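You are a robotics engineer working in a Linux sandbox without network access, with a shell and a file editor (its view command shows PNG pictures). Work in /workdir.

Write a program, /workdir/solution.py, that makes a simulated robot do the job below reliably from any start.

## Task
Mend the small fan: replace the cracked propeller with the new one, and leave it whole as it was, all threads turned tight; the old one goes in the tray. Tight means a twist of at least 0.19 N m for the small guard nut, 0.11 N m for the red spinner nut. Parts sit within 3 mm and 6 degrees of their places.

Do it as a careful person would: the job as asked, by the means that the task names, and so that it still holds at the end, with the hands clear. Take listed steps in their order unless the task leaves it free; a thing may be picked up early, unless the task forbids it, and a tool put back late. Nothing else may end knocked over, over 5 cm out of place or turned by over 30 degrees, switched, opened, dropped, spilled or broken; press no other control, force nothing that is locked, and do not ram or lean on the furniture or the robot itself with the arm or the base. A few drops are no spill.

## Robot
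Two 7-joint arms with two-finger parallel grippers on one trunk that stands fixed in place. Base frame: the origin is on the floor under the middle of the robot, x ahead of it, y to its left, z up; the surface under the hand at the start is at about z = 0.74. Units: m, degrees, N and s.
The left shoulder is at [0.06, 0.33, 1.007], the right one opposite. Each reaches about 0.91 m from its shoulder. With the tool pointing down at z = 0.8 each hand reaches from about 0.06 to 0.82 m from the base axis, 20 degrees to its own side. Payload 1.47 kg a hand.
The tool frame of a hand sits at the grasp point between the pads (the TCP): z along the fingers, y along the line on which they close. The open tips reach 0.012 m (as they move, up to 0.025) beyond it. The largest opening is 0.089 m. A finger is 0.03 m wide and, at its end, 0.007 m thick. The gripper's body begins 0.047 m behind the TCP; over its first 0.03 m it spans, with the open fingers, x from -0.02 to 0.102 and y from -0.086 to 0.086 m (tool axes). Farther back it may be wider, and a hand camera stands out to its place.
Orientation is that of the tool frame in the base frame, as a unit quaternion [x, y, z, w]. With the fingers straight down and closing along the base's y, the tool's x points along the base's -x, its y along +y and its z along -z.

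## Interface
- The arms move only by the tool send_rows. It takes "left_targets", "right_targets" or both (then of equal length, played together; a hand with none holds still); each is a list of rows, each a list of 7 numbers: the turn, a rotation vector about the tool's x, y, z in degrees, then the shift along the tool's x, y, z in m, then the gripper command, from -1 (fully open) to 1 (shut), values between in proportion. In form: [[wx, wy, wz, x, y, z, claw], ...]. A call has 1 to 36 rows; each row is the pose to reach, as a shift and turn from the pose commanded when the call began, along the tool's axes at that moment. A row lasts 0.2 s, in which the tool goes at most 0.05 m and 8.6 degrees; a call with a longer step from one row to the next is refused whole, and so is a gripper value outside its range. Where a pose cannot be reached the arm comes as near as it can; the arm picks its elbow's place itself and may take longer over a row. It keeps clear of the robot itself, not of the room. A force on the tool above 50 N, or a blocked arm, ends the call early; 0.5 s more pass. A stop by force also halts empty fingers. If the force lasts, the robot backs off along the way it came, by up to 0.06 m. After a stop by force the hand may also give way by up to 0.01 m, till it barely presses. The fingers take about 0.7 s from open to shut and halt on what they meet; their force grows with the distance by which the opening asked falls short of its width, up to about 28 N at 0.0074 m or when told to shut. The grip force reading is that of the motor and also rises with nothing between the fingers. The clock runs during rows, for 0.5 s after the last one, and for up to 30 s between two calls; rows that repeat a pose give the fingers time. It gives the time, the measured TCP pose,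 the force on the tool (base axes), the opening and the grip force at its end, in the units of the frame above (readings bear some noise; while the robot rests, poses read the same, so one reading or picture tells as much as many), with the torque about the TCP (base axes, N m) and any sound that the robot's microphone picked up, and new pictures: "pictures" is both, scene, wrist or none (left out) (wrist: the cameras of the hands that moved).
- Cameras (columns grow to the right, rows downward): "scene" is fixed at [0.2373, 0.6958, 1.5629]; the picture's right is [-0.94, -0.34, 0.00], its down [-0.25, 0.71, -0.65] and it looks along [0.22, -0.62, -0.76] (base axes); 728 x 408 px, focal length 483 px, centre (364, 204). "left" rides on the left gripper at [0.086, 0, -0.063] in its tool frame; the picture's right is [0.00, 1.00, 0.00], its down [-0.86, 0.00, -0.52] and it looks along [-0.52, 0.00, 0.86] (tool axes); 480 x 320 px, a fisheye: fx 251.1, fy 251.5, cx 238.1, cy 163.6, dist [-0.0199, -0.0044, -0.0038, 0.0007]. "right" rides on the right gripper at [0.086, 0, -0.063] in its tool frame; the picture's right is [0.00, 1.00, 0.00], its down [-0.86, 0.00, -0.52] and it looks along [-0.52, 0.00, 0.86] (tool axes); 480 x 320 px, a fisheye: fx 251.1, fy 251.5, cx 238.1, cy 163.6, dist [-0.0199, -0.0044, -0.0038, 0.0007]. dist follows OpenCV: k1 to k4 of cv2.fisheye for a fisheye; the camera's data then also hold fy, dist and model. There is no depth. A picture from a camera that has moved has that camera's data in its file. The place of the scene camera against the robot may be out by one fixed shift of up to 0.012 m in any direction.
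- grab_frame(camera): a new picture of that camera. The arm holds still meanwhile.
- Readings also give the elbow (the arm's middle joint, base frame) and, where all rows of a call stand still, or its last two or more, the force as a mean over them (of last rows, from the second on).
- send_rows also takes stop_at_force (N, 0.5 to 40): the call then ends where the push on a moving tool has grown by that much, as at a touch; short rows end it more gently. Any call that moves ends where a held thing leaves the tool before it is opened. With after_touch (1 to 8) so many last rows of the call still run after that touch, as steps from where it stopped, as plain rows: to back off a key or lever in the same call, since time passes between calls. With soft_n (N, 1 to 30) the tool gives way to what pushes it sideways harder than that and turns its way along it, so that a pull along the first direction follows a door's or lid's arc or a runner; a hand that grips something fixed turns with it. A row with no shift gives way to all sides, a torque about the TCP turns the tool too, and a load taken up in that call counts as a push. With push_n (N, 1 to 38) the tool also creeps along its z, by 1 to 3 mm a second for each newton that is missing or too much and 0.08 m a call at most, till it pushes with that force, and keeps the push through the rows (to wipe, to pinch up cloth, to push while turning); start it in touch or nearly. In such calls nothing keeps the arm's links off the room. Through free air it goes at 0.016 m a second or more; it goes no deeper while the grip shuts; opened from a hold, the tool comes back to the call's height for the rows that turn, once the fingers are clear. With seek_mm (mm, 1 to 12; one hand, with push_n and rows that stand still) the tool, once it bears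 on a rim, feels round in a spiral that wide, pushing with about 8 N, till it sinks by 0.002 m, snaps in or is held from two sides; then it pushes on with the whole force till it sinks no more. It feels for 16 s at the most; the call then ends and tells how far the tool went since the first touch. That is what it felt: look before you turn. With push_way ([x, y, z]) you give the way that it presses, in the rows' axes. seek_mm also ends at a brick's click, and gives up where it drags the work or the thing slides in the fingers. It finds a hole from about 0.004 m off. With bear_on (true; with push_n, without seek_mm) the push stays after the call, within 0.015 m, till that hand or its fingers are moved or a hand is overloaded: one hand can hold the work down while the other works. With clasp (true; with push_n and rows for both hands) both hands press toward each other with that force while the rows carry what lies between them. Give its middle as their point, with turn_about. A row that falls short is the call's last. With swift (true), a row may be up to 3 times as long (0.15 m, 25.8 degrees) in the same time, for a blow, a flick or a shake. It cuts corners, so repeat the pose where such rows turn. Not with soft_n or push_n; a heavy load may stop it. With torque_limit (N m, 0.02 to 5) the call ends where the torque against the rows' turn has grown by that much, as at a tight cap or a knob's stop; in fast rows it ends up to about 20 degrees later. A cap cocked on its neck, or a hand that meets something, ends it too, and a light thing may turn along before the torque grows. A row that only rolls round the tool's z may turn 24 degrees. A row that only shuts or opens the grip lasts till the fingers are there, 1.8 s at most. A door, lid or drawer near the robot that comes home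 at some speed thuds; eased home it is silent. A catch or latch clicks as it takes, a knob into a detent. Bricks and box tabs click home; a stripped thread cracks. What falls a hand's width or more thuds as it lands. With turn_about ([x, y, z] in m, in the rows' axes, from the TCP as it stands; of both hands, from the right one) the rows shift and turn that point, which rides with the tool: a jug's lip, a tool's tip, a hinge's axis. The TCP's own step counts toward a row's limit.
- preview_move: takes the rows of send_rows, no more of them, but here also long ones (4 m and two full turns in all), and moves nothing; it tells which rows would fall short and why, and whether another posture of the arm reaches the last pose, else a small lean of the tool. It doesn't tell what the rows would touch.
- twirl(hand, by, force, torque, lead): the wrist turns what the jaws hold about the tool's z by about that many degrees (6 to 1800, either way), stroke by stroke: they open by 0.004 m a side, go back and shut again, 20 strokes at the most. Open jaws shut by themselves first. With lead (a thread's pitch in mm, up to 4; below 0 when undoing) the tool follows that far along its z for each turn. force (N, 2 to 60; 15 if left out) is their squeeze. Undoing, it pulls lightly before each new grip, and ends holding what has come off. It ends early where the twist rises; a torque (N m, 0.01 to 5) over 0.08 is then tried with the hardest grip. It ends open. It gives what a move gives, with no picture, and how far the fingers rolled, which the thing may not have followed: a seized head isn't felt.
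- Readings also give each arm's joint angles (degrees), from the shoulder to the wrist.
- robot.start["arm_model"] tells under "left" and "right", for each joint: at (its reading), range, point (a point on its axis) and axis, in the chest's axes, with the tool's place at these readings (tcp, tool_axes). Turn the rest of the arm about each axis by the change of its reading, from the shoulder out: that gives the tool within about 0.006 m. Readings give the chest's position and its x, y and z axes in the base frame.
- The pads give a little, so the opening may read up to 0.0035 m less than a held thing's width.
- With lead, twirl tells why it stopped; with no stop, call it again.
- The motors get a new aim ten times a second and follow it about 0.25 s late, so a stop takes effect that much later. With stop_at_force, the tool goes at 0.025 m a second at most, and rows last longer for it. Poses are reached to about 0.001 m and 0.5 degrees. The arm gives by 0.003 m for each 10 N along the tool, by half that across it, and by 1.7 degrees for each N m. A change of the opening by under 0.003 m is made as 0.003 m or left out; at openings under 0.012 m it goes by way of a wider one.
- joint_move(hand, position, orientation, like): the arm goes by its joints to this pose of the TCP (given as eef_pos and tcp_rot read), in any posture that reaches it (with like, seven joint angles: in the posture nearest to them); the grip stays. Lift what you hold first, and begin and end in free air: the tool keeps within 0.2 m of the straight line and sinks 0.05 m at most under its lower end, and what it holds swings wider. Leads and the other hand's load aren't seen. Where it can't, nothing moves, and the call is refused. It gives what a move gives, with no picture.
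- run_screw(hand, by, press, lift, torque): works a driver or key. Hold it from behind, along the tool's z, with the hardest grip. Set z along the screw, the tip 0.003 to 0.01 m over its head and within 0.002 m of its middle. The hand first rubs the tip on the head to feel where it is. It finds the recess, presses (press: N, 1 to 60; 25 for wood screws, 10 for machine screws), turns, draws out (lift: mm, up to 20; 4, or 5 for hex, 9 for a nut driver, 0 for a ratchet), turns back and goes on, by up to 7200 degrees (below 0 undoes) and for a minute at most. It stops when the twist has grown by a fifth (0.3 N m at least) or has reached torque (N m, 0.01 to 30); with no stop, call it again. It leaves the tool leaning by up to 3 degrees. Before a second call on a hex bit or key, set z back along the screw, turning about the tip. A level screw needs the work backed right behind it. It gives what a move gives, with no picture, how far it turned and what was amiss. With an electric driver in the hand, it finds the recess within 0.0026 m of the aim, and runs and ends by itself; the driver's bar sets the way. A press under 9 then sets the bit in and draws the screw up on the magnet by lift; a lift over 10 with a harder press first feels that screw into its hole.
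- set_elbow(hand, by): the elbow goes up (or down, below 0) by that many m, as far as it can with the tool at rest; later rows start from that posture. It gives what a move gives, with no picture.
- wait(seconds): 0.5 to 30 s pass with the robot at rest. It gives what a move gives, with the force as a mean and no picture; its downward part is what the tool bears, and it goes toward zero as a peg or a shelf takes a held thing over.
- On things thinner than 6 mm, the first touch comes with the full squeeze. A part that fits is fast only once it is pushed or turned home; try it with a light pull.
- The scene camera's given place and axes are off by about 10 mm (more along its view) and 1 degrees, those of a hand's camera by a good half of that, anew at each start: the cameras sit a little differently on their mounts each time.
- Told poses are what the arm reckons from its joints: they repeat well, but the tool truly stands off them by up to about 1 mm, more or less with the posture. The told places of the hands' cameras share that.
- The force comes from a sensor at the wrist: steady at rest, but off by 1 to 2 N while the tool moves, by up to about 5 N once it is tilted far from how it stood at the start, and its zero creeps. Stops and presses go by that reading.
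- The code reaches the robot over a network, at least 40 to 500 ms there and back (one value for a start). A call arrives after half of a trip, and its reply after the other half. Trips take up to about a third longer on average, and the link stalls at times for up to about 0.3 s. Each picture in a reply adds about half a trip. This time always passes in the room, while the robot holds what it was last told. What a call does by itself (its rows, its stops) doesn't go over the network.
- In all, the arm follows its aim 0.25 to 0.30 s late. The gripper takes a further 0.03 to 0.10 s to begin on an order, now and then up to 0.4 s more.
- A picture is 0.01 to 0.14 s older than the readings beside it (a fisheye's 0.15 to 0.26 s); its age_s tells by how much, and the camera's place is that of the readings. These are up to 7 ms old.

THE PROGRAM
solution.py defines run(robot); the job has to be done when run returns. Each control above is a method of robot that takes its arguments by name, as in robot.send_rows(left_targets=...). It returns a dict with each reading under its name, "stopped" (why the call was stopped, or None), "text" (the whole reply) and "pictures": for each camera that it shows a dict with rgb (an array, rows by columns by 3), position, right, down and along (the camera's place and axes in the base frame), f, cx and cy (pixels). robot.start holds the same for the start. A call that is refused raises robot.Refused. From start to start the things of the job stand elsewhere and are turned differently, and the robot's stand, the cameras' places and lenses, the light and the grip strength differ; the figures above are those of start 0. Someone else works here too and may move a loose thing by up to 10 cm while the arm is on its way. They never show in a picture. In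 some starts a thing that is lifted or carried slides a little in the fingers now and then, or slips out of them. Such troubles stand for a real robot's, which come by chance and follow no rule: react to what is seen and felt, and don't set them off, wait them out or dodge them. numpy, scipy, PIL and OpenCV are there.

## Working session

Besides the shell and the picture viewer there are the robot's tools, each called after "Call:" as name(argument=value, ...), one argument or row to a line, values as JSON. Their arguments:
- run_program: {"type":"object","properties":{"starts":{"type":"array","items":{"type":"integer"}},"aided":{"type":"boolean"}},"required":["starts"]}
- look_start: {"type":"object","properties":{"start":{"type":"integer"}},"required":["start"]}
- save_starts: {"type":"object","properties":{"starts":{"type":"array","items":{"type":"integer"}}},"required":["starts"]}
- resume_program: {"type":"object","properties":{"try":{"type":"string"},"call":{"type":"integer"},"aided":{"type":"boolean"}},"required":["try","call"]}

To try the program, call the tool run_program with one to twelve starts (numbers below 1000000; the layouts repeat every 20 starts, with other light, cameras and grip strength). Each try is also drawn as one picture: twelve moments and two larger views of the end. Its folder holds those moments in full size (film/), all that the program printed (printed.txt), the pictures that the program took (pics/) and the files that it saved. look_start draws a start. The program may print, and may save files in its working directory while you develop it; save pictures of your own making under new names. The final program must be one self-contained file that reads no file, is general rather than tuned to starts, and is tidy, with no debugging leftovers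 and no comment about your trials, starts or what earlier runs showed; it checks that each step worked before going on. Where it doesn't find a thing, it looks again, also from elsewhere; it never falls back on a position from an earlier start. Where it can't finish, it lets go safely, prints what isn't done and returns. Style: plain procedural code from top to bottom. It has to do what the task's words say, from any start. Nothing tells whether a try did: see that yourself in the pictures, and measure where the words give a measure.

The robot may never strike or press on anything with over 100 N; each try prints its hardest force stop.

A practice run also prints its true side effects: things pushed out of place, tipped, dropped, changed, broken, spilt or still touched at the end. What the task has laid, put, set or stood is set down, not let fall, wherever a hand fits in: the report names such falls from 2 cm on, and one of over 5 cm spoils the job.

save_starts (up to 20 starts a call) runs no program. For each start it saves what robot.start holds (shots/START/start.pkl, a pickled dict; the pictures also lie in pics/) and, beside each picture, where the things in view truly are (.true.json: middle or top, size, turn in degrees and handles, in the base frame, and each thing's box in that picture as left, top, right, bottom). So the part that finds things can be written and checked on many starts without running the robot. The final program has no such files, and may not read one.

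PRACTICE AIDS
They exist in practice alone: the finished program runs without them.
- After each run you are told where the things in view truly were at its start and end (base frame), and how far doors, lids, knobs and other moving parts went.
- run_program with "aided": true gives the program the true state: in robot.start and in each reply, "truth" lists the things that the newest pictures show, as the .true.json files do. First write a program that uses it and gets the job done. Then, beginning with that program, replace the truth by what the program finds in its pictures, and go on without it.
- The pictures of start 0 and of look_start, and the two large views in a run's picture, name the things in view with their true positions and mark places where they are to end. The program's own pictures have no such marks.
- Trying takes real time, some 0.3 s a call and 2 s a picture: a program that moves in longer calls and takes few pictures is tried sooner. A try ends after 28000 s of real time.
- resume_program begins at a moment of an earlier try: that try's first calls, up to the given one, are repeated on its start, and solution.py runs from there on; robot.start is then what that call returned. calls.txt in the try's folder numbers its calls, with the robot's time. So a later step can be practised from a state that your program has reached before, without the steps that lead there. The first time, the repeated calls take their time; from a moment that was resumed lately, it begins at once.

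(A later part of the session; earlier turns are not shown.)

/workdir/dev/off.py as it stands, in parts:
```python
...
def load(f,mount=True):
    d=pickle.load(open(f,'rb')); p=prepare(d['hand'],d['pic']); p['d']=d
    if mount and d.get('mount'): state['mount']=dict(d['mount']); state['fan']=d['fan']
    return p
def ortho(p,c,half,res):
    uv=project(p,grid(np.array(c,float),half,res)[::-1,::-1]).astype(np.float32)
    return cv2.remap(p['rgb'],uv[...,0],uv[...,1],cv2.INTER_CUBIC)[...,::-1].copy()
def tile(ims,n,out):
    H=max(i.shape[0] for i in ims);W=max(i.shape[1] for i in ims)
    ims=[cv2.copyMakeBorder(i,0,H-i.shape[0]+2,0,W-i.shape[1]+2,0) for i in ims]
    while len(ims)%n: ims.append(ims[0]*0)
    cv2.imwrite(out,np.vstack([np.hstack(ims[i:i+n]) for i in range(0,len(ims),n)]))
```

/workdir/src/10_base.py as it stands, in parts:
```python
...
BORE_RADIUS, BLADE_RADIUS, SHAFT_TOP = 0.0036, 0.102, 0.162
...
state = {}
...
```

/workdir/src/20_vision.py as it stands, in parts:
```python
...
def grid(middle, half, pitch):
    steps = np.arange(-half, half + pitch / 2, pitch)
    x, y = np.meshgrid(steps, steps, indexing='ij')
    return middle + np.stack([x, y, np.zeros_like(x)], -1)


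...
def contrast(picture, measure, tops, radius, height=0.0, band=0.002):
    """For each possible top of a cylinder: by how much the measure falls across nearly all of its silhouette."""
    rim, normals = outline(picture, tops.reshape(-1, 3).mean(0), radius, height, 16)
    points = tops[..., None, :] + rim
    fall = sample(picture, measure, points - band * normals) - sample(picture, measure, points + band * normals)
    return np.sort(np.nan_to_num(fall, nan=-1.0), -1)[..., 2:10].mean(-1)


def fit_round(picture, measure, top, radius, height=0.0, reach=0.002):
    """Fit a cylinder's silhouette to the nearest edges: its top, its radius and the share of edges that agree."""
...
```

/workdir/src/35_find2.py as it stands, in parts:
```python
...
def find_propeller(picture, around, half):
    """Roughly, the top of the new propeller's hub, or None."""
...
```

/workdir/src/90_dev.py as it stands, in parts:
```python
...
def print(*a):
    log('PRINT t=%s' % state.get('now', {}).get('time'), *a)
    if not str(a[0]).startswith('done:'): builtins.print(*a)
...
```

```bash
cd /workdir && cat src/20_vision.py src/30_find.py src/35_find2.py
```

```text
# ---------------------------------------------------------------- pictures

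def look(hand):
    """A new picture from the hand's camera, with the colour measures that tell the parts apart."""
    return prepare(hand, state['robot'].grab_frame(camera=hand)['pictures'][hand])


def prepare(hand, picture):
    red, green, blue = cv2.GaussianBlur(picture['rgb'].astype(np.float32), (0, 0), 0.7).transpose(2, 0, 1)
    left, _, right = np.linalg.svd(np.array([picture['right'], picture['down'], picture['along']], float).T)
    total = red + green + blue + 20
    return dict(picture, hand=hand, axes=left @ right,
                green=3 * (green - red) / total, red=3 * (red - green) / total, warm=3 * (red - blue) / total,
                dark=-np.log(total))


def camera(picture, mount=None):
    mount = state['mount'][picture['hand']] if mount is None else mount
    return (picture['position'] + picture['axes'] @ mount[:3],
            picture['axes'] @ Rotation.from_rotvec(mount[3:]).as_matrix())


def project(picture, points, mount=None):
    eye, axes = camera(picture, mount)
    seen = (points - eye) @ axes
    aside = np.hypot(seen[..., 0], seen[..., 1]) + 1e-12
    angle = np.arctan2(aside, seen[..., 2])
    bent = angle * np.polyval([*picture['dist'][::-1], 1], np.minimum(angle, 1.2) ** 2) / aside
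    return np.stack([picture['cx'] + picture['f'] * seen[..., 0] * bent,
                     picture['cy'] + picture['fy'] * seen[..., 1] * bent], -1)


def sample(picture, measure, points, last_row=320):
    """The picture's measure where it shows these points; NaN outside the picture."""
    column, row = np.moveaxis(project(picture, points), -1, 0)
    values = map_coordinates(picture[measure], [row, column], order=1, cval=np.nan)
    inside = (np.hypot(column - picture['cx'], row - picture['cy']) < 250) & (row < last_row)
    return np.where(inside, values, np.nan)


def grid(middle, half, pitch):
    steps = np.arange(-half, half + pitch / 2, pitch)
    x, y = np.meshgrid(steps, steps, indexing='ij')
    return middle + np.stack([x, y, np.zeros_like(x)], -1)


def outline(picture, top, radius, height, count):
    """Points on the silhouette of an upright cylinder, relative to its top, and their outward directions."""
    normals = unit(np.arange(count) * 360 / count)
    near = normals @ (camera(picture)[0] - top) > radius
    return radius * normals - np.outer(near, up(height)), normals


def contrast(picture, measure, tops, radius, height=0.0, band=0.002):
    """For each possible top of a cylinder: by how much the measure falls across nearly all of its silhouette."""
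    rim, normals = outline(picture, tops.reshape(-1, 3).mean(0), radius, height, 16)
    points = tops[..., None, :] + rim
    fall = sample(picture, measure, points - band * normals) - sample(picture, measure, points + band * normals)
    return np.sort(np.nan_to_num(fall, nan=-1.0), -1)[..., 2:10].mean(-1)


def fit_round(picture, measure, top, radius, height=0.0, reach=0.002):
    """Fit a cylinder's silhouette to the nearest edges: its top, its radius and the share of edges that agree."""
    steps = np.linspace(-reach, reach, 33)
    for _ in range(3):
        rim, normals = outline(picture, top, radius, height, 48)
        profiles = sample(picture, measure, top + rim[:, None] + normals[:, None] * steps[:, None])
        falls = np.nan_to_num(-np.gradient(profiles, axis=1))
        strongest = falls.max(1, keepdims=True)
        weights = np.clip(falls - 0.6 * strongest, 0, None) + 1e-12
        weights *= np.abs(steps - steps[falls.argmax(1), None]) < 0.5 * reach
        edges = weights @ steps / weights.sum(1)
        design = np.column_stack([normals[:, :2], np.ones(len(normals))])
        trust = np.clip(strongest[:, 0] / (np.median(strongest) + 1e-9), 0, 1)
        misses = np.zeros(len(normals))
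        for _ in range(6):
            weight = trust / np.sqrt(1 + (misses / 0.0003) ** 2) ** 2
            change = np.linalg.lstsq(design * weight[:, None], edges * weight, rcond=None)[0]
            misses = design @ change - edges
        top = top + level(change, 0)
        radius += np.clip(change[2], -0.3 * radius, 0.3 * radius)
    return top, radius, np.mean((np.abs(misses) < 0.0006) & (trust > 0.3))


def find_round(picture, measure, guess, half, radius, height=0.0, least=0.1):
    """The top of a round thing within `half` of the guess, or None."""
    band = min(0.0025, 0.6 * radius)
    tops = grid(guess, half, max(0.6 * band, half / 70))
    scores = contrast(picture, measure, tops, radius, height, band)
    best = np.unravel_index(scores.argmax(), scores.shape)
    if scores[best] < least:
        return None
    top, fitted, agreeing = fit_round(picture, measure, tops[best], radius, height, band)
    if agreeing < 0.45 or abs(fitted - radius) > 0.0008 + 0.15 * radius:
        return None
    return top


def view_from(hand, point, rotation, offset, height=CLEAR):
    """Take a picture with the point at this offset in the tool's frame."""
    travel(hand, point - rotation.apply(offset), rotation, height, hold=2)
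    return look(hand)


# ---------------------------------------------------------------- finding things

def badge_scores(picture, tops):
    """How much each place looks like the badge: a pale green disc in a white ring."""
    ring = tops[..., None, :] + (BADGE_RADIUS + 0.004) * unit(np.arange(0, 360, 30))
    white = (np.abs(sample(picture, 'green', ring)) < 0.17) & (sample(picture, 'warm', ring) < 0.4)
    return contrast(picture, 'green', tops, BADGE_RADIUS, band=0.004).clip(0) * white.mean(-1) ** 2


def find_fan(hand):
    """Roughly, the green badge on the front guard: the place on which two pictures agree."""
    z = state['table'] + BADGE_TOP
    tops = grid(np.array([0.52, -0.02, z]), 0.24, 0.003)
    pictures = [prepare(side, state['robot'].start['pictures'][side]) for side in (LEFT, RIGHT)]
    scores = [badge_scores(picture, tops) for picture in pictures]
    for x, y, wound in ((0.50, -0.12, 60), (0.48, 0.05, 45), (0.52, -0.10, 130), (0.40, -0.22, 40)):
        spot = np.array([x, y, z + 0.18])
        travel(hand, spot, down(facing_at(hand, spot, wound)), hold=2)
        scores.append(badge_scores(look(hand), tops))
        agreed = np.sort([cv2.dilate(score, np.ones((7, 7))) for score in scores], 0)[-2]
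        seen = np.where(agreed > 0.17, scores[-1], 0)
        if seen.max() > 0.17:
            return tops[np.unravel_index(seen.argmax(), seen.shape)]
    raise Trouble('the fan was not found')


def calibrate(hand, badge):
    """Work out how the hand's camera really sits, from views of the badge and one touch on it."""
    views = []

    def adjust(height=None):
        def misses(x):
            errors = [project(picture, x[6:], x[:6]) - pixel for picture, pixel in views]
            felt = (x[8] - badge[2]) / 0.02 if height is None else (x[8] - height) / 0.0001
            return np.r_[np.ravel(errors) / 0.4, x[:3] / 0.005, x[3:6] / 0.01, felt]
        fit = least_squares(misses, np.r_[state['mount'][hand], badge], loss='soft_l1', f_scale=2, x_scale=0.001)
        state['mount'][hand] = fit.x[:6]
        return fit.x[6:], np.median(np.abs(fit.fun[:2 * len(views)])) * 0.4

    for wound, lean, offset in ((60, 0, [0, 0, 0.05]), (60, 0, [0.065, 0.06, 0.05]), (120, 0, [0.06, -0.06, 0.05]),
                                (180, 0, [0, 0, 0.05]), (180, 20, [0.06, 0, 0.12]), (240, 0, [0.06, 0.06, 0.05]),
                                (300, 0, [0.06, -0.06, 0.05]), (300, 0, [0, 0, 0.05])):
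        rotation = down(facing_at(hand, badge, wound), lean)
        picture = view_from(hand, badge, rotation, offset, height=0.23)
        top = find_round(picture, 'green', badge, 0.025, BADGE_RADIUS)
        if top is not None:
            views.append((picture, project(picture, top)))
    if len(views) < 5:
        raise Trouble(f'the {hand} camera does not see the fan well enough')
    badge, _ = adjust()
    set_fingers(hand, 0)
    move(hand, badge + up(TIP + 0.012))
    if not touch(hand, badge[2] + TIP - 0.018):
        raise Trouble('the front guard was not felt where it was seen')
    height = place(hand)[2] - TIP
    shift(hand, up(0.04), step=0.02)
    badge, _ = adjust(height)
    for number, (picture, pixel) in enumerate(views):
        top = find_round(picture, 'green', badge, 0.004, BADGE_RADIUS)
        if top is not None:
            views[number] = picture, project(picture, top)
    badge, error = adjust(height)
    if error > 1.5:
        raise Trouble(f'the views of the {hand} camera do not agree')
    state['fan'][hand] = badge - up(BADGE_TOP)
    state['table'] = badge[2] - BADGE_TOP
    return [picture for picture, _ in views]


def table_view(picture, measure, cells):
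    """The measure at the cells, leaving out the rows in which the fingers stand."""
    return sample(picture, measure, cells, last_row=205)


def largest_patch(mask):
    count, labels, stats, _ = cv2.connectedComponentsWithStats(mask.astype(np.uint8))
    return labels == 1 + stats[1:, cv2.CC_STAT_AREA].argmax() if count > 1 else mask


def room(pictures, cells):
    """For each cell, the distance to the nearest thing on the table, or to a little beyond its near edge."""
    seen = np.zeros(cells.shape[:2], bool)
    taken = np.zeros(cells.shape[:2], bool)
    for picture in pictures:
        green, warm, dark = (table_view(picture, measure, cells) for measure in ('green', 'warm', 'dark'))
        wood = (green < -0.1) & (green > -0.5) & (warm > 0.3)
        if wood.sum() > 100:
            shade = np.nan_to_num(dark - np.median(dark[wood])).astype(np.float32)
            sharp = shade - cv2.morphologyEx(shade, cv2.MORPH_OPEN, np.ones((17, 17), np.uint8)) > 0.3
            sharp &= cv2.morphologyEx(cv2.medianBlur(shade, 3), cv2.MORPH_GRADIENT, np.ones((3, 3), np.uint8)) > 0.25
            other = (warm < np.median(warm[wood]) - 0.22) | (green < np.median(green[wood]) - 0.22)
            seen |= ~np.isnan(green)
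            taken |= ~np.isnan(green) & (sharp | other)
    free = seen & (cv2.morphologyEx(taken.astype(np.uint8), cv2.MORPH_OPEN, np.ones((2, 2), np.uint8)) == 0)
    pitch = apart(cells[0, 0], cells[0, 1])
    edge = np.argmax(free.sum(1) > 0.7 * seen.sum(1) + 10)
    free[max(0, edge - round(0.016 / pitch)):edge + 2] = free[edge + 2]
    return cv2.distanceTransform(np.pad(free, 1).astype(np.uint8), cv2.DIST_L2, cv2.DIST_MASK_PRECISE)[1:-1, 1:-1] * pitch


def find_tray(picture, around):
    """The tray's middle, its turn and its half sides, or None."""
    cells = grid(level(around, state['table'] + TRAY_RIM), 0.36, 0.002)
    red = sample(picture, 'red', cells) > 0.5
    patch = largest_patch(cv2.morphologyEx(red.astype(np.uint8), cv2.MORPH_OPEN, np.ones((3, 3), np.uint8)) > 0)
    if patch.sum() * 0.002 ** 2 < 0.02:
        return None
    middle, sides, turn = cv2.minAreaRect((cells[patch][:, :2] * 1000).astype(np.float32))
    if min(sides) < 210 or max(sides) > 280:
        return None
    return level(np.array(middle) / 1000, state['table']), turn, np.array(sides) / 2000


def find_block(picture, around):
    """The three holes of the pin block, or None."""
    cells = grid(level(around, state['table'] + BLOCK_TOP), 0.2, 0.0015)
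    scores = contrast(picture, 'dark', cells, HOLE_RADIUS, band=0.003)
    peaks = (scores == cv2.dilate(scores, np.ones((7, 7)))) & (scores > 0.2)
    peaks &= sample(picture, 'warm', cells + [0.008, 0, 0]) > 0.3
    holes, scores = cells[peaks], scores[peaks]
    best, found = 0, None
    for middle, score in zip(holes, scores):
        ends = np.flatnonzero(np.abs(apart(holes, middle) - HOLE_PITCH) < 0.004)
        for a in ends:
            for b in ends:
                if apart((holes[a] + holes[b]) / 2, middle) < 0.002 and min(score, scores[a], scores[b]) > best:
                    best, found = min(score, scores[a], scores[b]), [holes[a], middle, holes[b]]
    return found


def pin_bearings(pictures, fan):
    """Where the three black pins stand round the fan."""
    angles = np.arange(0, 120, 0.5)[:, None] + [0, 120, 240]
    tops = fan + PIN_CIRCLE * unit(angles) + up(TAB_TOP + PIN_HEAD)
    scores = np.zeros(len(angles))
    for picture in pictures:
        for pin in range(3):
            scores += contrast(picture, 'dark', tops[:, pin], PIN_RADIUS, band=0.004).clip(0)
    return wrap(angles[scores.argmax(), 0], 120) + np.array([0, 120, 240])


def blade_turn(picture, measure, hub):
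    """The direction of a propeller's blades, up to a third of a turn."""
    angles = np.arange(0, 360, 3.0)
    rings = hub + np.arange(0.045, 0.09, 0.005)[:, None, None] * unit(angles) - up(HUB_HEIGHT / 2)
    values = sample(picture, measure, rings)
    values = np.nan_to_num(values - np.nanmean(values))
    return np.degrees(np.angle((values * np.exp(3j * np.radians(angles))).sum())) / 3


def find_propeller(picture, around, half):
    """Roughly, the top of the new propeller's hub, or None."""
    cells = grid(level(around, state['table'] + HUB_HEIGHT / 2), half, 0.003)
    green = sample(picture, 'green', cells)
    patches = cv2.morphologyEx((green > 0.1).astype(np.uint8), cv2.MORPH_CLOSE, np.ones((3, 3), np.uint8))
    count, labels = cv2.connectedComponents(patches)
    vivid = np.bincount(labels[green > 0.55], minlength=count + 1)[1:]
    if vivid.max() * 0.003 ** 2 < 0.002:
        return None
    middle = cells[labels == 1 + vivid.argmax()].mean(0)
    return level(middle, state['table'] + HUB_HEIGHT)


def tab_turn(picture, badge):
    """The direction of the front guard's tabs, up to a third of a turn, when it lies on the table."""
    angles = np.arange(0, 360, 0.25)
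    rings = badge + np.array([0.1315, 0.133, 0.1345])[:, None, None] * unit(angles) - up(BADGE_TOP - TAB_TOP)
    white = -sample(picture, 'warm', rings).mean(0)
    white = np.nan_to_num(white - np.nanmedian(white)).reshape(3, -1).sum(0)
    wide = sum(np.roll(white, by) for by in range(-18, 19))
    near = wide.argmax() + np.arange(-32, 33)
    weights = np.clip(white.take(near, mode='wrap') / (wide.max() / 37) - 0.3, 0, 0.4)
    return weights @ near / weights.sum() * 0.25
```

```bash
cd /workdir && cat src/40_handle.py src/80_run.py src/90_dev.py dev/build.sh dev/lg.sh
```

```text
# ---------------------------------------------------------------- handling

def hand_outline(point, facing):
    """Points round the gripper and its camera, seen from above."""
    corners = np.array([[0.12, 0.025], [0.12, -0.025], [0.03, 0.08], [0.03, -0.08], [-0.03, 0.08], [-0.03, -0.08],
                        [-0.045, 0]])
    return point + corners[:, :1] * unit(facing) + corners[:, 1:] * unit(facing + 90)


def gap_to_fan(points):
    """How far the points stay from the fan's rim and lugs, seen from above."""
    fan = state['fan'][RIGHT]
    lugs = [apart(points, fan + PIN_CIRCLE * unit(angle)) - 0.017 for angle in state['lugs']]
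    return np.min([apart(points, fan) - GUARD_RADIUS, *lugs], 0)


def best_facing(hand, point, choices):
    """Of these facings the one that keeps the wrist off its stops and the hand off the fan, with least turning."""
    def cost(facing):
        wound = winding(hand, point, facing)
        beside = point[2] < state['table'] + LUG_TOP - 0.02 and apart(point, state['fan'][hand]) > 0.1
        crowding = max(0, 0.03 - gap_to_fan(hand_outline(point, facing)).min()) if beside else 0
        return 100 * max(0, abs(wound - 180) - 155) + 20000 * crowding + abs(wound - wound_now(hand))
    return min(choices, key=cost)


def grip(hand, thing, top):
    """From just above, take a round thing by its upper end and note where that sits in the tool's frame."""
    if lower(hand, top + up(thing['above']), step=0.003) and place(hand)[2] > top[2] + thing['above'] + 0.004:
        shift(hand, up(0.02))
        raise Missed(f"the fingers came down on the {thing['name']}")
    if abs(set_fingers(hand, 0) - thing['width']) > 0.003:
        let_go(hand, thing)
        raise Missed(f"the fingers did not close on the {thing['name']}")
    state['held'] = attitude(hand).inv().apply(top - place(hand))


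def let_go(hand, thing, rise=0.035):
    set_fingers(hand, thing['opening'])
    shift(hand, up(0.012), up(rise - 0.012), step=0.012)


def held_top(hand):
    return place(hand) + attitude(hand).apply(state['held'])


def find_mark(picture, thing, guess, half):
    measure, radius, height = thing['mark']
    return find_round(picture, measure, guess, half, radius, height)


def pick(hand, thing, top, facing):
    """Look closely at a thing that should be at `top`, grip it, and see how it sits in the fingers."""
    rotation = down(facing)
    set_fingers(hand, thing['opening'])
    top = find_mark(view_from(hand, top, rotation, [0.01, 0, 0.06]), thing, top, 0.015)
    if top is None:
        raise Missed(f"the {thing['name']} is not where it was seen")
    move(hand, top + up(0.04), rotation=rotation)
    grip(hand, thing, top)
    seen = find_mark(look(hand), thing, top, 0.008)
    if seen is not None:
        state['held'] = attitude(hand).inv().apply(seen - place(hand))


def has_slid(hand, thing):
    """Whether the held thing has moved in the fingers since it was picked."""
    seen = find_mark(look(hand), thing, held_top(hand), 0.012)
    return seen is None or apart(seen, held_top(hand)) > 0.0012


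def check_held(hand, thing):
    if reading(hand, 'opening') < thing['width'] - 0.006:
        raise Slipped(f"the {thing['name']} slipped out")


def carry(hand, thing, top, rotation, height):
    """Take the held thing, by way of the TCP height given, to where its top is at `top`."""
    travel(hand, top - rotation.apply(state['held']), rotation, height, step=0.03, hold=2)
    check_held(hand, thing)


def set_down(hand, thing, foot, rotation, height):
    """Stand the held thing on the spot and return where its top is."""
    top = foot + up(thing['height'])
    carry(hand, thing, top + up(0.022), rotation, height)
    if not touch(hand, place(hand)[2] - 0.032, step=0.0025):
        raise Trouble(f"nothing was felt under the {thing['name']}")
    top = level(held_top(hand), top[2])
    let_go(hand, thing)
    return top


def feel_into(hand, aim, sink):
    """Find a hole by touch. With the TCP at `aim` the held thing should just meet the hole's mouth.

    The highest touch marks the rim, so a thing that has slid down in the fingers is allowed for.
    """
    facing = facing_of(attitude(hand))
    offsets = [(0, 0), (1.2, 0), (-1.2, 0), (2.4, 0), (-2.4, 0), (0.6, 1), (0.6, -1), (-0.6, 1), (-0.6, -1),
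               (3.6, 0), (-3.6, 0), (1.8, 1), (1.8, -1), (-1.8, 1), (-1.8, -1), (4.8, 0), (-4.8, 0),
               (0, 2), (0, -2), (3, 1), (3, -1), (-3, 1), (-3, -1)]
    spots = [aim + (x * unit(facing) + y * unit(facing + 90)) / 1000 for x, y in offsets]
    rim, number = aim[2], 0
    lower(hand, aim, sink, step=0.001)
    for _ in range(len(spots) + 6):
        z = place(hand)[2]
        if z < rim - 0.0022:
            return
        if z > rim + 0.0018:
            rim, number = z, 0 if number else 1
        else:
            number += 1
        if number == len(spots):
            break
        lift = rim + 0.0025 - z
        shift(hand, up(lift), level(spots[number] - place(hand), 0), up(-0.0025 - sink), step=0.0012, stop_at_force=3)
    shift(hand, up(0.02))
    raise Trouble('the hole was not felt')


def feel_height(hand, top):
    """The height of a flat top, by a light touch with the shut fingers."""
    set_fingers(hand, 0)
    move(hand, top + up(TIP + 0.014))
    lower(hand, top + up(TIP), 0.006)
    height = place(hand)[2] - TIP
    shift(hand, up(0.03), step=0.015)
    return height


# ---------------------------------------------------------------- pins

PIN = dict(name='pin', opening=0.021, width=2 * PIN_RADIUS, mark=('dark', PIN_RADIUS, PIN_HEAD))
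PIN_INSET = 0.004           # a pin is held this far off the pads' middle, to keep them clear of the guard's wires


def plan_pin(angle, hole):
    """Which hand takes the pin at this lug, and how it leans to reach it."""
    for lean in range(0, 32, 2):
        for hand in (RIGHT, LEFT):
            over = state['fan'][hand] + (PIN_CIRCLE + PIN_INSET) * unit(angle) + up(0.195)
            if (span(hand, over, down(angle, lean)) <= MOST_SPAN and abs(winding(hand, over, angle) - 180) < 166
                    and span(hand, hole + up(0.06), down(0)) <= MOST_SPAN):
                return dict(hand=hand, angle=angle, lean=lean, hole=hole)
    raise Trouble('a pin is out of reach')


def grip_pin(hand, top, rotation, depth, beyond):
    """Look closely at a pin that should stand at `top` and grip its head, `depth` deep or as deep as it goes."""
    set_fingers(hand, PIN['opening'])
    top = find_mark(view_from(hand, top, rotation, [0.035, 0, 0.08]), PIN, top, 0.008)
    if top is None:
        raise Missed('a pin is not where it should be')
    goal = top - up(depth) + PIN_INSET * unit(facing_of(rotation)) - rotation.apply([0, 0, TIP])
    move(hand, level(goal, place(hand)[2] - 0.02), goal + up(0.02), rotation=rotation, step=0.03)
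    lower(hand, goal, beyond)
    if place(hand)[2] > goal[2] + depth - 0.005 or abs(set_fingers(hand, 0) - PIN['width']) > 0.002:
        let_go(hand, PIN)
        raise Missed('the fingers did not get a pin')
    state['held'] = attitude(hand).inv().apply(top - place(hand))
    return top


def insert_pin(hand, mouth, rotation):
    """Take the held pin to a hole and feel its shank into it."""
    seen = find_round(view_from(hand, mouth, rotation, [0.03, 0, 0.085]), 'dark', mouth, 0.006, HOLE_RADIUS)
    check_held(hand, PIN)
    if seen is None:
        raise Trouble('the hole for a pin is not to be seen')
    aim = seen + up(PIN_HEAD + PIN_SHANK) - rotation.apply(state['held'])
    move(hand, level(aim, place(hand)[2] - 0.01), aim + up(0.014), rotation=rotation, step=0.02)
    check_held(hand, PIN)
    feel_into(hand, aim, 0.006)
    return seen


def at_block(pin):
    row = bearing(state['holes'][2] - state['holes'][0])
    return down(best_facing(pin['hand'], pin['hole'], (row, row + 180)), pin['lean'])


def park_pin(pin):
    hand = work_with(pin['hand'])
    top = state['fan'][hand] + PIN_CIRCLE * unit(pin['angle']) + up(TAB_TOP + PIN_HEAD)
    pin['home'] = grip_pin(hand, top, down(pin['angle'], pin['lean']), TAB_TOP + PIN_HEAD - LUG_TOP, 0.003)
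    shift(hand, up(0.024), step=0.003)
    if reading(hand, 'opening') < 0.01:
        raise Missed('a pin did not come out')
    rotation = at_block(pin)
    hole = insert_pin(hand, pin['hole'], rotation)
    touch(hand, place(hand)[2] - 0.012, force=5)
    let_go(hand, dict(PIN, opening=0.03), 0.05)
    if find_mark(look(hand), PIN, hole + up(PIN_HEAD), 0.004) is None:
        raise Trouble('a pin does not stand in the block')


def fit_pin(pin):
    hand = work_with(pin['hand'])
    depth = PIN_HEAD - 0.0012 - 0.019 * np.sin(np.radians(pin['lean']))
    grip_pin(hand, pin['hole'] + up(PIN_HEAD), at_block(pin), depth, 0)
    shift(hand, up(0.02), step=0.005)
    insert_pin(hand, pin['home'] - up(PIN_HEAD), down(pin['angle'], pin['lean']))
    touch(hand, place(hand)[2] - 0.022, force=25, step=0.001)
    let_go(hand, PIN, 0.026)
    press_pin(pin)


def press_pin(pin):
    """Press the pin's head with the shut fingers until it is as low as it was at first."""
    hand, rotation = pin['hand'], down(pin['angle'], pin['lean'])
    set_fingers(hand, 0)
    goal = pin['home'] + PIN_INSET * unit(pin['angle']) - rotation.apply([0, 0, TIP])
    goal += up(0.006 * np.tan(np.radians(pin['lean'])))
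    move(hand, goal + up(0.014), rotation=rotation)
    for force in (20, 30, 38, 40):
        touch(hand, goal[2] - 0.016, force, step=0.001)
        shift(hand, up(0.006), step=0.003)
        touch(hand, goal[2] - 0.004, step=0.001)
        if place(hand)[2] < goal[2] + 0.0015:
            break
    proud = place(hand)[2] - goal[2]
    shift(hand, up(0.025), step=0.0125)
    if abs(proud) > 0.002:
        raise Trouble('a pin did not go home')


# ---------------------------------------------------------------- threads

def twirl(hand, thing, **options):
    text = take_reply(state['robot'].twirl(hand=hand, **options))['text']
    state['opening'][hand] = 0 if 'still held' in text else thing['opening']
    return text


def unscrew(hand):
    for _ in range(3):
        if 'still held' in twirl(hand, SPINNER, by=-1500, force=28, lead=-1):
            return
    raise Trouble('the spinner nut did not come off')


def tighten(hand, thing, twist):
    for _ in range(3):
        if 'rose to the torque' in twirl(hand, thing, by=1500, force=20, lead=1, torque=twist):
            return
    raise Trouble(f"the {thing['name']} did not get tight")


# ---------------------------------------------------------------- the job

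def begin(robot):
    state.clear()
    state.update(robot=robot, now=robot.start, table=NOMINAL_TABLE, fan={},
                 opening={LEFT: FULL_OPENING, RIGHT: FULL_OPENING}, mount={LEFT: np.zeros(6), RIGHT: np.zeros(6)})


def survey(hand, stations):
    """Pictures of the table from high up; a station is an offset from the fan and a facing."""
    set_fingers(hand, FULL_OPENING)
    for offset, facing in stations:
        travel(hand, state['fan'][hand] + offset, down(facing), step=0.048, hold=2)
        yield look(hand)


RIGHT_STATIONS = (([-0.10, -0.30, 0.34], 170), ([0.05, -0.30, 0.36], 0), ([0.0, -0.15, 0.36], 90))
LEFT_STATIONS = (([-0.03, 0.42, 0.38], 90), ([0.03, 0.38, 0.40], 0), ([-0.03, 0.38, 0.38], -90))


def locate_tray(hand):
    for picture in survey(hand, RIGHT_STATIONS[1:] + RIGHT_STATIONS[:1]):
        tray = find_tray(picture, state['fan'][hand] + [0, -0.28, 0])
        if tray is not None:
            return tray
    raise Trouble('the tray was not found')


def spot_in_tray(hand, tray):
    """Where the hub goes and which way the camera and a blade face, with most room for blades and hand."""
    middle, turn, half = tray
    hubs = grid(middle, 0.024, 0.004).reshape(-1, 1, 3)
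    best = -1, None, None
    for facing in np.arange(0, 360, 5.0):
        if abs(winding(hand, middle, facing) - 180) > 155:
            continue
        lobes = hubs + 0.043 * unit(facing + np.array([0, 120, 240]))
        walls = np.minimum(half[0] - np.abs((lobes - middle) @ unit(turn)),
                           half[1] - np.abs((lobes - middle) @ unit(turn + 90))) - 0.004
        gaps = np.minimum(np.minimum(walls, gap_to_fan(lobes)).min(1) - 0.055,
                          gap_to_fan(hubs + hand_outline(np.zeros(3), facing)).min(1))
        if gaps.max() > best[0]:
            best = gaps.max(), hubs[gaps.argmax(), 0], facing
    return best[1:]


def locate_propeller(hand):
    """The new propeller's hub and the direction of its blades."""
    fan = state['fan'][hand]
    for picture in survey(hand, LEFT_STATIONS[1:] + LEFT_STATIONS[:1]):
        hub = find_propeller(picture, fan + [0, 0.3, 0], 0.36)
        if hub is not None:
            facing = best_facing(hand, hub + up(0.2), bearing(hub - fan) + np.array([-40, 0, 40]))
            picture = view_from(hand, hub, down(facing), [-0.02, 0, 0.21])
            hub = find_propeller(picture, hub, 0.16)
            hub = None if hub is None else find_mark(picture, PROPELLER, hub, 0.025)
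            if hub is not None:
                return hub, blade_turn(picture, 'green', hub)
    raise Trouble('the new propeller was not found')


def run(robot):
    begin(robot)
    hand = work_with(RIGHT)
    badge = find_fan(hand)
    views = calibrate(hand, badge)
    fan = state['fan'][hand]
    state['lugs'] = pin_bearings(views, fan)
    pictures = list(survey(hand, RIGHT_STATIONS[:2]))
    state['holes'] = sorted(find_block(pictures[0], fan + [-0.12, -0.2, 0]), key=lambda hole: -hole[1])
    cells = grid(fan + [0, -0.25, 0.008], 0.3, 0.004)
    space = np.minimum(room(pictures, cells), apart(cells, state['holes'][1]) - 0.05)
    score = np.minimum(space, 0.06) + np.minimum(gap_to_fan(cells), 0.1) - 0.1 * apart(cells, fan + [-0.15, 0, 0])
    nut_spot = level(cells[np.unravel_index(score.argmax(), score.shape)], fan[2])
    hand = work_with(LEFT)
    calibrate(hand, fan + up(BADGE_TOP))

    pins = [plan_pin(angle, hole) for angle, hole in zip(state['lugs'], state['holes'])]
    for pin in pins:
        park_pin(pin)
    print('done: pins out')

    hand = work_with(LEFT)
    fan = state['fan'][hand]
    cells = grid(fan + [0, 0.38, 0.008], 0.39, 0.004)
    space = np.minimum(room(list(survey(hand, LEFT_STATIONS)), cells), gap_to_fan(cells))
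    reachable = apart(cells, SHOULDER[hand]) < 0.64
    score = np.where(reachable, np.minimum(space, 0.16) - 0.03 * apart(cells, fan), -1)
    best = np.unravel_index(score.argmax(), score.shape)
    print('done: room', space[best])
    facing = state['lugs'][0] + 300
    pick(hand, GUARD, fan + up(BADGE_TOP), facing)
    shift(hand, up(0.015), step=0.004)
    guard = set_down(hand, GUARD, level(cells[best], fan[2]), down(facing), 0.268)
    print('done: guard off')

    hand = work_with(RIGHT)
    fan = state['fan'][hand]
    pick(hand, SPINNER, fan + up(SPINNER_FOOT + SPINNER_HEIGHT), facing_at(hand, fan, 180))
    unscrew(hand)
    shift(hand, up(0.015), step=0.005)
    facing = best_facing(hand, nut_spot, np.arange(0, 360, 15))
    spinner = set_down(hand, SPINNER, nut_spot, down(facing), 0.215)
    print('done: spinner off')

    foot, facing = spot_in_tray(hand, locate_tray(hand))
    hub = fan + up(HUB_FOOT + HUB_HEIGHT)
    blades = blade_turn(view_from(hand, hub, down(facing_at(hand, fan, 100)), [0, 0, 0.14]), 'red', hub)
    set_fingers(hand, PROPELLER['opening'])
    travel(hand, hub + up(0.05), down(best_facing(hand, hub, blades + np.array([0, 120, 240]))))
    grip(hand, PROPELLER, hub)
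    shift(hand, up(0.05), step=0.006)
    set_down(hand, PROPELLER, foot + up(0.004), down(facing), 0.235)
    print('done: old propeller in tray', blades)

    top = fan + up(GUARD_NUT_TOP)
    set_fingers(hand, GUARD_NUT['opening'])
    travel(hand, top + up(0.04), down(facing_at(hand, fan, 150)), 0.215)
    grip(hand, GUARD_NUT, top)
    tighten(hand, GUARD_NUT, 0.25)
    probe(hand, GUARD_NUT, 0.5)
    let_go(hand, GUARD_NUT, 0.09)
    print('done: guard nut')

    hand = work_with(LEFT)
    fan = state['fan'][hand]
    hub, turn = locate_propeller(hand)
    facing = best_facing(hand, hub, turn + np.arange(0, 360, 60))
    pick(hand, PROPELLER, hub, facing)
    away = unit(bearing(hub - fan)) * max(0, 0.25 - apart(hub, fan))
    shift(hand, up(0.04), away, step=0.015)
    seat = fan + up(HUB_FOOT + HUB_HEIGHT)
    rotation = down(best_facing(hand, seat, facing + blades - turn + np.array([0, 120, 240])))
    mouth = fan + up(SHAFT_TOP + HUB_HEIGHT)
    carry(hand, PROPELLER, mouth + up(0.02), rotation, 0.235)
    print('done: slid', has_slid(hand, PROPELLER))
    feel_into(hand, mouth - rotation.apply(state['held']), 0.008)
    touch(hand, place(hand)[2] - 0.046, force=6, step=0.0025)
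    print('done: hub short by', held_top(hand)[2] - seat[2])
    let_go(hand, PROPELLER, 0.05)

    hand = work_with(RIGHT)
    fan = state['fan'][hand]
    pick(hand, SPINNER, spinner, best_facing(hand, spinner, np.arange(0, 360, 15)))
    rotation = down(facing_at(hand, fan, 150))
    mouth = fan + up(SHAFT_TOP + SPINNER_HEIGHT)
    carry(hand, SPINNER, mouth + up(0.018), rotation, 0.215)
    print('done: slid', has_slid(hand, SPINNER))
    feel_into(hand, mouth - rotation.apply(state['held']), 0.007)
    tighten(hand, SPINNER, 0.15)
    probe(hand, SPINNER, 0.3)
    let_go(hand, SPINNER)
    top = fan + up(SPINNER_FOOT + SPINNER_HEIGHT)
    print('done: spinner proud by', feel_height(hand, top) - top[2])

    hand = work_with(LEFT)
    fan = state['fan'][hand]
    set_fingers(hand, FULL_OPENING)
    picture = view_from(hand, guard, down(state['lugs'][0] + 300), [-0.01, 0, 0.14])
    guard = find_mark(picture, GUARD, guard, 0.12)
    turn = wrap(tab_turn(picture, guard) - state['lugs'][0], 120)
    print('done: guard turn', turn)
    pick(hand, GUARD, guard, state['lugs'][0] + turn + 300)
    rotation = down(np.mean([wrap(bearing(pin['home'] - state['fan'][pin['hand']]), 120) for pin in pins]) + 300)
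    seat = fan + up(BADGE_TOP)
    carry(hand, GUARD, seat + up(0.02), rotation, 0.268)
    print('done: slid', has_slid(hand, GUARD))
    lower(hand, seat - rotation.apply(state['held']), 0.005, force=4)
    print('done: guard short by', held_top(hand)[2] - seat[2])
    let_go(hand, GUARD)
    print('done: guard proud by', feel_height(hand, seat) - seat[2])

    for pin in pins[::-1]:
        fit_pin(pin)
    rest(RIGHT)
    rest(LEFT)
    print('done: all')


def probe(hand, thing, most):
    """dev: torque curve"""
    set_fingers(hand, 0)
    for k in range(30):
        send(hand, [[0, 0, 1.5, 0, 0, 0]] * 3)
        if abs(reading(hand, 'torque')[2]) > most or 'crack' in state['now']['text']:
            break
    send(hand, [[0] * 6] * 3)
    send(hand, [[0, 0, -0.5, 0, 0, 0]] * 3)


# ======================= dev wrapper =======================
import pickle, sys, builtins, traceback, time as _time
_real_run = globals().get('experiment', None) or run
_LOG = open('log.txt', 'w')
def log(*a):
    _LOG.write(' '.join(str(np.round(x, 4).tolist()) if isinstance(x, (np.ndarray, float, np.floating)) else str(x) for x in a) + '\n'); _LOG.flush()
def print(*a):
    log('PRINT t=%s' % state.get('now', {}).get('time'), *a)
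    if not str(a[0]).startswith('done:'): builtins.print(*a)
def _stack():
    out = []; f = sys._getframe(2)
    while f and f.f_code.co_name not in ('run', 'experiment'):
        if f.f_code.co_name not in ('send', 'follow', 'call', '<listcomp>'): out.append(f.f_code.co_name)
        f = f.f_back
    return '/'.join(out[::-1])
class _Proxy:
    def __init__(s, r): s.r = r; s.start = r.start; s.Refused = r.Refused; s.n = 0; s.k = 0
    def __getattr__(s, name):
        def call(**k):
            s.k += 1
            r = getattr(s.r, name)(**k)
            where = _stack()
            if name == 'grab_frame':
                cam = k['camera']; s.n += 1
                pic = dict(r['pictures'][cam])
                pickle.dump(dict(pic=pic, hand=cam, truth=r.get('truth'), where=where, mount=state.get('mount'), fan=state.get('fan'),
                                 r={a: b for a, b in state.get('now', {}).items() if a not in ('pictures', 'truth', 'arm_model')}), open('p%03d.pkl' % s.n, 'wb'))
                state['truth'] = r.get('truth')
                log('#%d pic p%03d %s %s' % (s.k, s.n, cam, where))
                return r
            h = k.get('hand') or ('left' if 'left_targets' in k else 'right' if 'right_targets' in k else state.get('last_hand', 'left'))
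            state['last_hand'] = h
            extra = [l.replace("the force on the tool changed by as much as was asked; the commanded pose now lies on the row's line, as far along as the tool got", 'TOUCH')[:170] for l in r['text'].split('\n') if not l.startswith(('time', 'left_', 'right_', 'chest', 'left joints', 'right joints', 'stops so far'))]
            q = Rotation.from_quat(r[h + '_tcp_rot']); z = q.apply([0, 0, 1])
            log('#%d t%.1f %s %s %s' % (s.k, r['time'], h[0].upper(), where, '' if name == 'send_rows' else name), 'p', np.array(r[h + '_eef_pos']), 'fac %.1f tilt %.1f' % (wrap(facing_of(q)), np.degrees(np.arccos(min(1, -z[2])))), 'F', r[h + '_wrist_force'], 'Tz', r[h + '_torque'][2], 'w', r[h + '_opening'], 'J7 %d' % r[h + '_joint angles'][6], extra or '')
            return r
        return call
def run(robot):
    try:
        _real_run(_Proxy(robot))
    except Exception as e:
        log(traceback.format_exc()); builtins.print('CRASH', repr(e)[:200])
#!/bin/bash
# build.sh final | dev [experiment]
cd /workdir
if [ "$1" = final ]; then cat src/[1-8]*.py > solution.py
else cat src/[1-8]*.py ${2:+dev/$2.py} src/90_dev.py > solution.py; fi
python -m py_compile solution.py && wc -l solution.py
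#!/bin/bash
# lg.sh RUN from to : compact log
awk -v a=$2 -v b=$3 '/^#/{n=substr($1,2)+0} n>=a&&n<=b' /workdir/runs/$1/log.txt | sed -e 's/travel\/move/tm/; s/\/shift//; s/stopped in row \([0-9]*\) ([a-z]* hand): /r\1 /; s/, / /g; s/0\.\([0-9][0-9][0-9]\)/.\1/g; s/  / /g' | cut -c1-${4:-200}
```

```bash
cd /workdir && cat dev/off.py && cat dev/lay.py | head -40 && ls runs | tail -20 && ls runs/015_start21 | head -80 && grep -n "pic p04" runs/015_start21/log.txt
```

```text
import sys,pickle,glob,os,numpy as np,cv2
ns={}
exec(''.join(open(f).read() for f in sorted(glob.glob('/workdir/src/[1-8]*.py'))),ns)
globals().update({k:v for k,v in ns.items() if not k.startswith('__')})
state.update(mount={'left':np.zeros(6),'right':np.zeros(6)},table=.74,fan={})
def load(f,mount=True):
    d=pickle.load(open(f,'rb')); p=prepare(d['hand'],d['pic']); p['d']=d
    if mount and d.get('mount'): state['mount']=dict(d['mount']); state['fan']=d['fan']
    return p
def ortho(p,c,half,res):
    uv=project(p,grid(np.array(c,float),half,res)[::-1,::-1]).astype(np.float32)
    return cv2.remap(p['rgb'],uv[...,0],uv[...,1],cv2.INTER_CUBIC)[...,::-1].copy()
def tile(ims,n,out):
    H=max(i.shape[0] for i in ims);W=max(i.shape[1] for i in ims)
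    ims=[cv2.copyMakeBorder(i,0,H-i.shape[0]+2,0,W-i.shape[1]+2,0) for i in ims]
    while len(ims)%n: ims.append(ims[0]*0)
    cv2.imwrite(out,np.vstack([np.hstack(ims[i:i+n]) for i in range(0,len(ims),n)]))
import json,glob,numpy as np,pickle
def layout(s):
    T={}
    for c in ('scene','left','right'):
        d=json.load(open(f'/workdir/shots/{s}/pics/000_{c}.true.json'))
        for t in (d if isinstance(d,list) else d.get('things',d)):
            T.setdefault(t['name'],t)
    return T
009_start0
010_start1
010_start2
010_start3
010_start4
010_start5
010_start6
010_start7
010_start8
011_start27
012_start27
013_start27
014_start25
014_start29
014_start30
014_start33
014_start34
014_start35
015_start21
015_start47
calls.txt
film
film.png
log.txt
p001.pkl
p002.pkl
p003.pkl
p004.pkl
p005.pkl
p006.pkl
p007.pkl
p008.pkl
p009.pkl
p010.pkl
p011.pkl
p012.pkl
p013.pkl
p014.pkl
p015.pkl
p016.pkl
p017.pkl
p018.pkl
p019.pkl
p020.pkl
p021.pkl
p022.pkl
p023.pkl
p024.pkl
p025.pkl
p026.pkl
p027.pkl
p028.pkl
p029.pkl
p030.pkl
p031.pkl
p032.pkl
p033.pkl
p034.pkl
p035.pkl
p036.pkl
p037.pkl
p038.pkl
p039.pkl
p040.pkl
p041.pkl
p042.pkl
p043.pkl
p044.pkl
pics
printed.txt
solution.py
189:#183 pic p040 left locate_propeller/view_from/look
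191:#185 pic p041 left locate_propeller/survey/look
193:#187 pic p042 left locate_propeller/view_from/look
195:#189 pic p043 left locate_propeller/survey/look
197:#191 pic p044 left locate_propeller/view_from/look
```

```bash
cd /workdir && tail -12 runs/015_start47/log.txt | cut -c1-330
```

```text
    _real_run(_Proxy(robot))
    ~~~~~~~~~^^^^^^^^^^^^^^^
  File "solution.py", line 882, in run
    pick(hand, SPINNER, fan + up(SPINNER_FOOT + SPINNER_HEIGHT), facing_at(hand, fan, 180))
    ~~~~^^^^^^^^^^^^^^^^^^^^^^^^^^^^^^^^^^^^^^^^^^^^^^^^^^^^^^^^^^^^^^^^^^^^^^^^^^^^^^^^^^^
  File "solution.py", line 594, in pick
    grip(hand, thing, top)
    ~~~~^^^^^^^^^^^^^^^^^^
  File "solution.py", line 568, in grip
    raise Missed(f"the fingers did not close on the {thing['name']}")
<run_path>.Missed: the fingers did not close on the spinner nut
```

```bash
cd /workdir && cat > /tmp/a.py <<'E'
import sys; sys.path.insert(0,'/workdir/dev')
from off import *
ims=[]
for n in (39,40,42,44):
    p=load(f'/workdir/runs/015_start21/p{n:03d}.pkl')
    ims.append(p['rgb'][...,::-1])
    print(n,p['d']['where'],[ (t['name'],t.get('middle') or t.get('top')) for t in (p['d']['truth'] or []) if 'prop' in t['name']])
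tile(ims,2,'/tmp/a.png')
E
python /tmp/a.py; grep -n "^#" runs/015_start47/log.txt | tail -9 | cut -c1-420
```

```text
39 locate_propeller/survey/look [('new propeller', None), ('cracked propeller', None)]
40 locate_propeller/view_from/look [('new propeller', None), ('cracked propeller', None)]
42 locate_propeller/view_from/look [('new propeller', None), ('cracked propeller', None)]
44 locate_propeller/view_from/look [('new propeller', None), ('cracked propeller', None)]
134:#131 t251.1 R pick/view_from/travel/move  p [0.5713, -0.0217, 0.9966] fac 18.5 tilt 0.4 F [0.3, -0.1, 0.0] Tz 0.0 w 0.0416 J7 38 
135:#132 t252.4 R pick/view_from/travel/move  p [0.5917, 0.0175, 0.99] fac 31.2 tilt 0.5 F [0.2, -0.2, 0.2] Tz 0.01 w 0.0416 J7 28 ['right hand out of reach, approached as far as the arm can: row 2 (row 2: joint 1 at its end (1 is at the shoulder); short by 0.009 m and 3.0 degrees)']
136:#133 pic p034 right pick/view_from/look
137:#134 t253.7 R pick/move  p [0.5936, 0.0183, 0.9851] fac 31.2 tilt 0.5 F [0.2, 0.0, 0.2] Tz 0.0 w 0.0416 J7 27 ['right hand out of reach, approached as far as the arm can: row 1 (row 1: joint 1 at its end (1 is at the shoulder); short by 0.018 m and 1.0 degrees)']
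138:#135 t254.9 R pick/grip/lower/shift/<genexpr>  p [0.5947, 0.0177, 0.9854] fac 31.2 tilt 0.5 F [0.0, 0.2, 0.2] Tz 0.01 w 0.0416 J7 28 ['right hand out of reach, approached as far as the arm can: row 2 (row 2: joint 1 at its end (1 is at the shoulder); short by 0.005 m and 0.0 degrees)']
139:#136 t256.2 R pick/grip/lower/shift/<genexpr>  p [0.5971, 0.0189, 0.9799] fac 30.7 tilt 1.0 F [0.5, 0.1, -0.1] Tz 0.0 w 0.0416 J7 28 ['right hand out of reach, approached as far as the arm can: row 3 (row 3: joint 1 at its end (1 is at the shoulder); short by 0.004 m and 0.0 degrees)']
140:#137 t257.6 R pick/grip/set_fingers  p [0.5971, 0.0189, 0.98] fac 30.7 tilt 1.0 F [0.5, 0.1, 0.0] Tz 0.01 w 0.0 J7 28 
141:#138 t259.0 R pick/grip/let_go/set_fingers  p [0.5971, 0.0189, 0.98] fac 30.7 tilt 1.0 F [0.4, 0.1, -0.1] Tz 0.01 w 0.0416 J7 28 
142:#139 t260.0 R pick/grip/let_go/shift/<genexpr>  p [0.5976, 0.0175, 0.9844] fac 30.7 tilt 1.0 F [0.1, 0.1, -0.1] Tz 0.01 w 0.0416 J7 28 ['right hand out of reach, approached as far as the arm can: row 1 (row 1: joint 1 at its end (1 is at the shoulder); short by 0.008 m and 0.0 degrees)']
```

View /tmp/a.png

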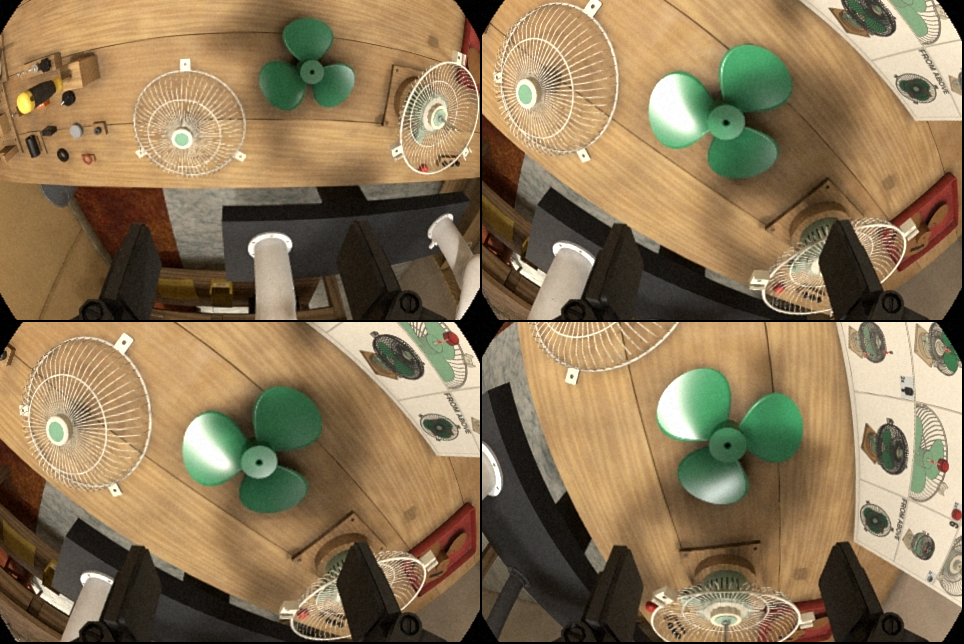

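```bash
cd /workdir && cat > /tmp/a.py <<'E'
import sys; sys.path.insert(0,'/workdir/dev')
from off import *
ims=[]
for n in (39,40,42,44):
    p=load(f'/workdir/runs/015_start21/p{n:03d}.pkl')
    t=[t for t in p['d']['truth'] if t['name']=='new propeller'][0]
    if n==39: print(t)
    fan=state['fan']['left']; state['table']=fan[2]
    hub=find_propeller(p,fan+[0,.3,0],.36)
    band=min(0.0025, 0.6*BORE_RADIUS)
    tops=grid(hub,0.025,max(0.6*band,0.025/70))
    sc=contrast(p,'dark',tops,BORE_RADIUS,0,band); b=np.unravel_index(sc.argmax(),sc.shape)
    print(n,hub.round(4),tops[b].round(4),sc[b].round(3),fit_round(p,'dark',tops[b],BORE_RADIUS,0,band))
    ims.append(ortho(p,tops[b],0.04,0.0002))
tile(ims,4,'/tmp/a.png')
E
python /tmp/a.py
```

```text
{'name': 'new propeller', 'centre': [0.54, 0.278, 0.757], 'size': [0.174, 0.185, 0.034], 'yaw': -117.0, 'tilt': 0, 'foot_top_z': [0.74, 0.774]}
39 [0.5443 0.2897 0.773 ] [0.5439 0.288  0.773 ] 1.031 (array([0.54465564, 0.28780165, 0.77301285]), np.float64(0.0022353182341020845), np.float64(0.7291666666666666))
40 [0.549  0.2811 0.773 ] [0.5447 0.2872 0.773 ] 1.515 (array([0.54503465, 0.28816029, 0.77301285]), np.float64(0.0020193977111042567), np.float64(0.6875))
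42 [0.5478 0.2844 0.773 ] [0.5449 0.2879 0.773 ] 1.563 (array([0.54456639, 0.28830785, 0.77301285]), np.float64(0.0021101024642827086), np.float64(0.8333333333333334))
44 [0.5515 0.2905 0.773 ] [0.5446 0.2875 0.773 ] 1.506 (array([0.54456499, 0.28810662, 0.77301285]), np.float64(0.0019687680324222035), np.float64(0.9583333333333334))
```

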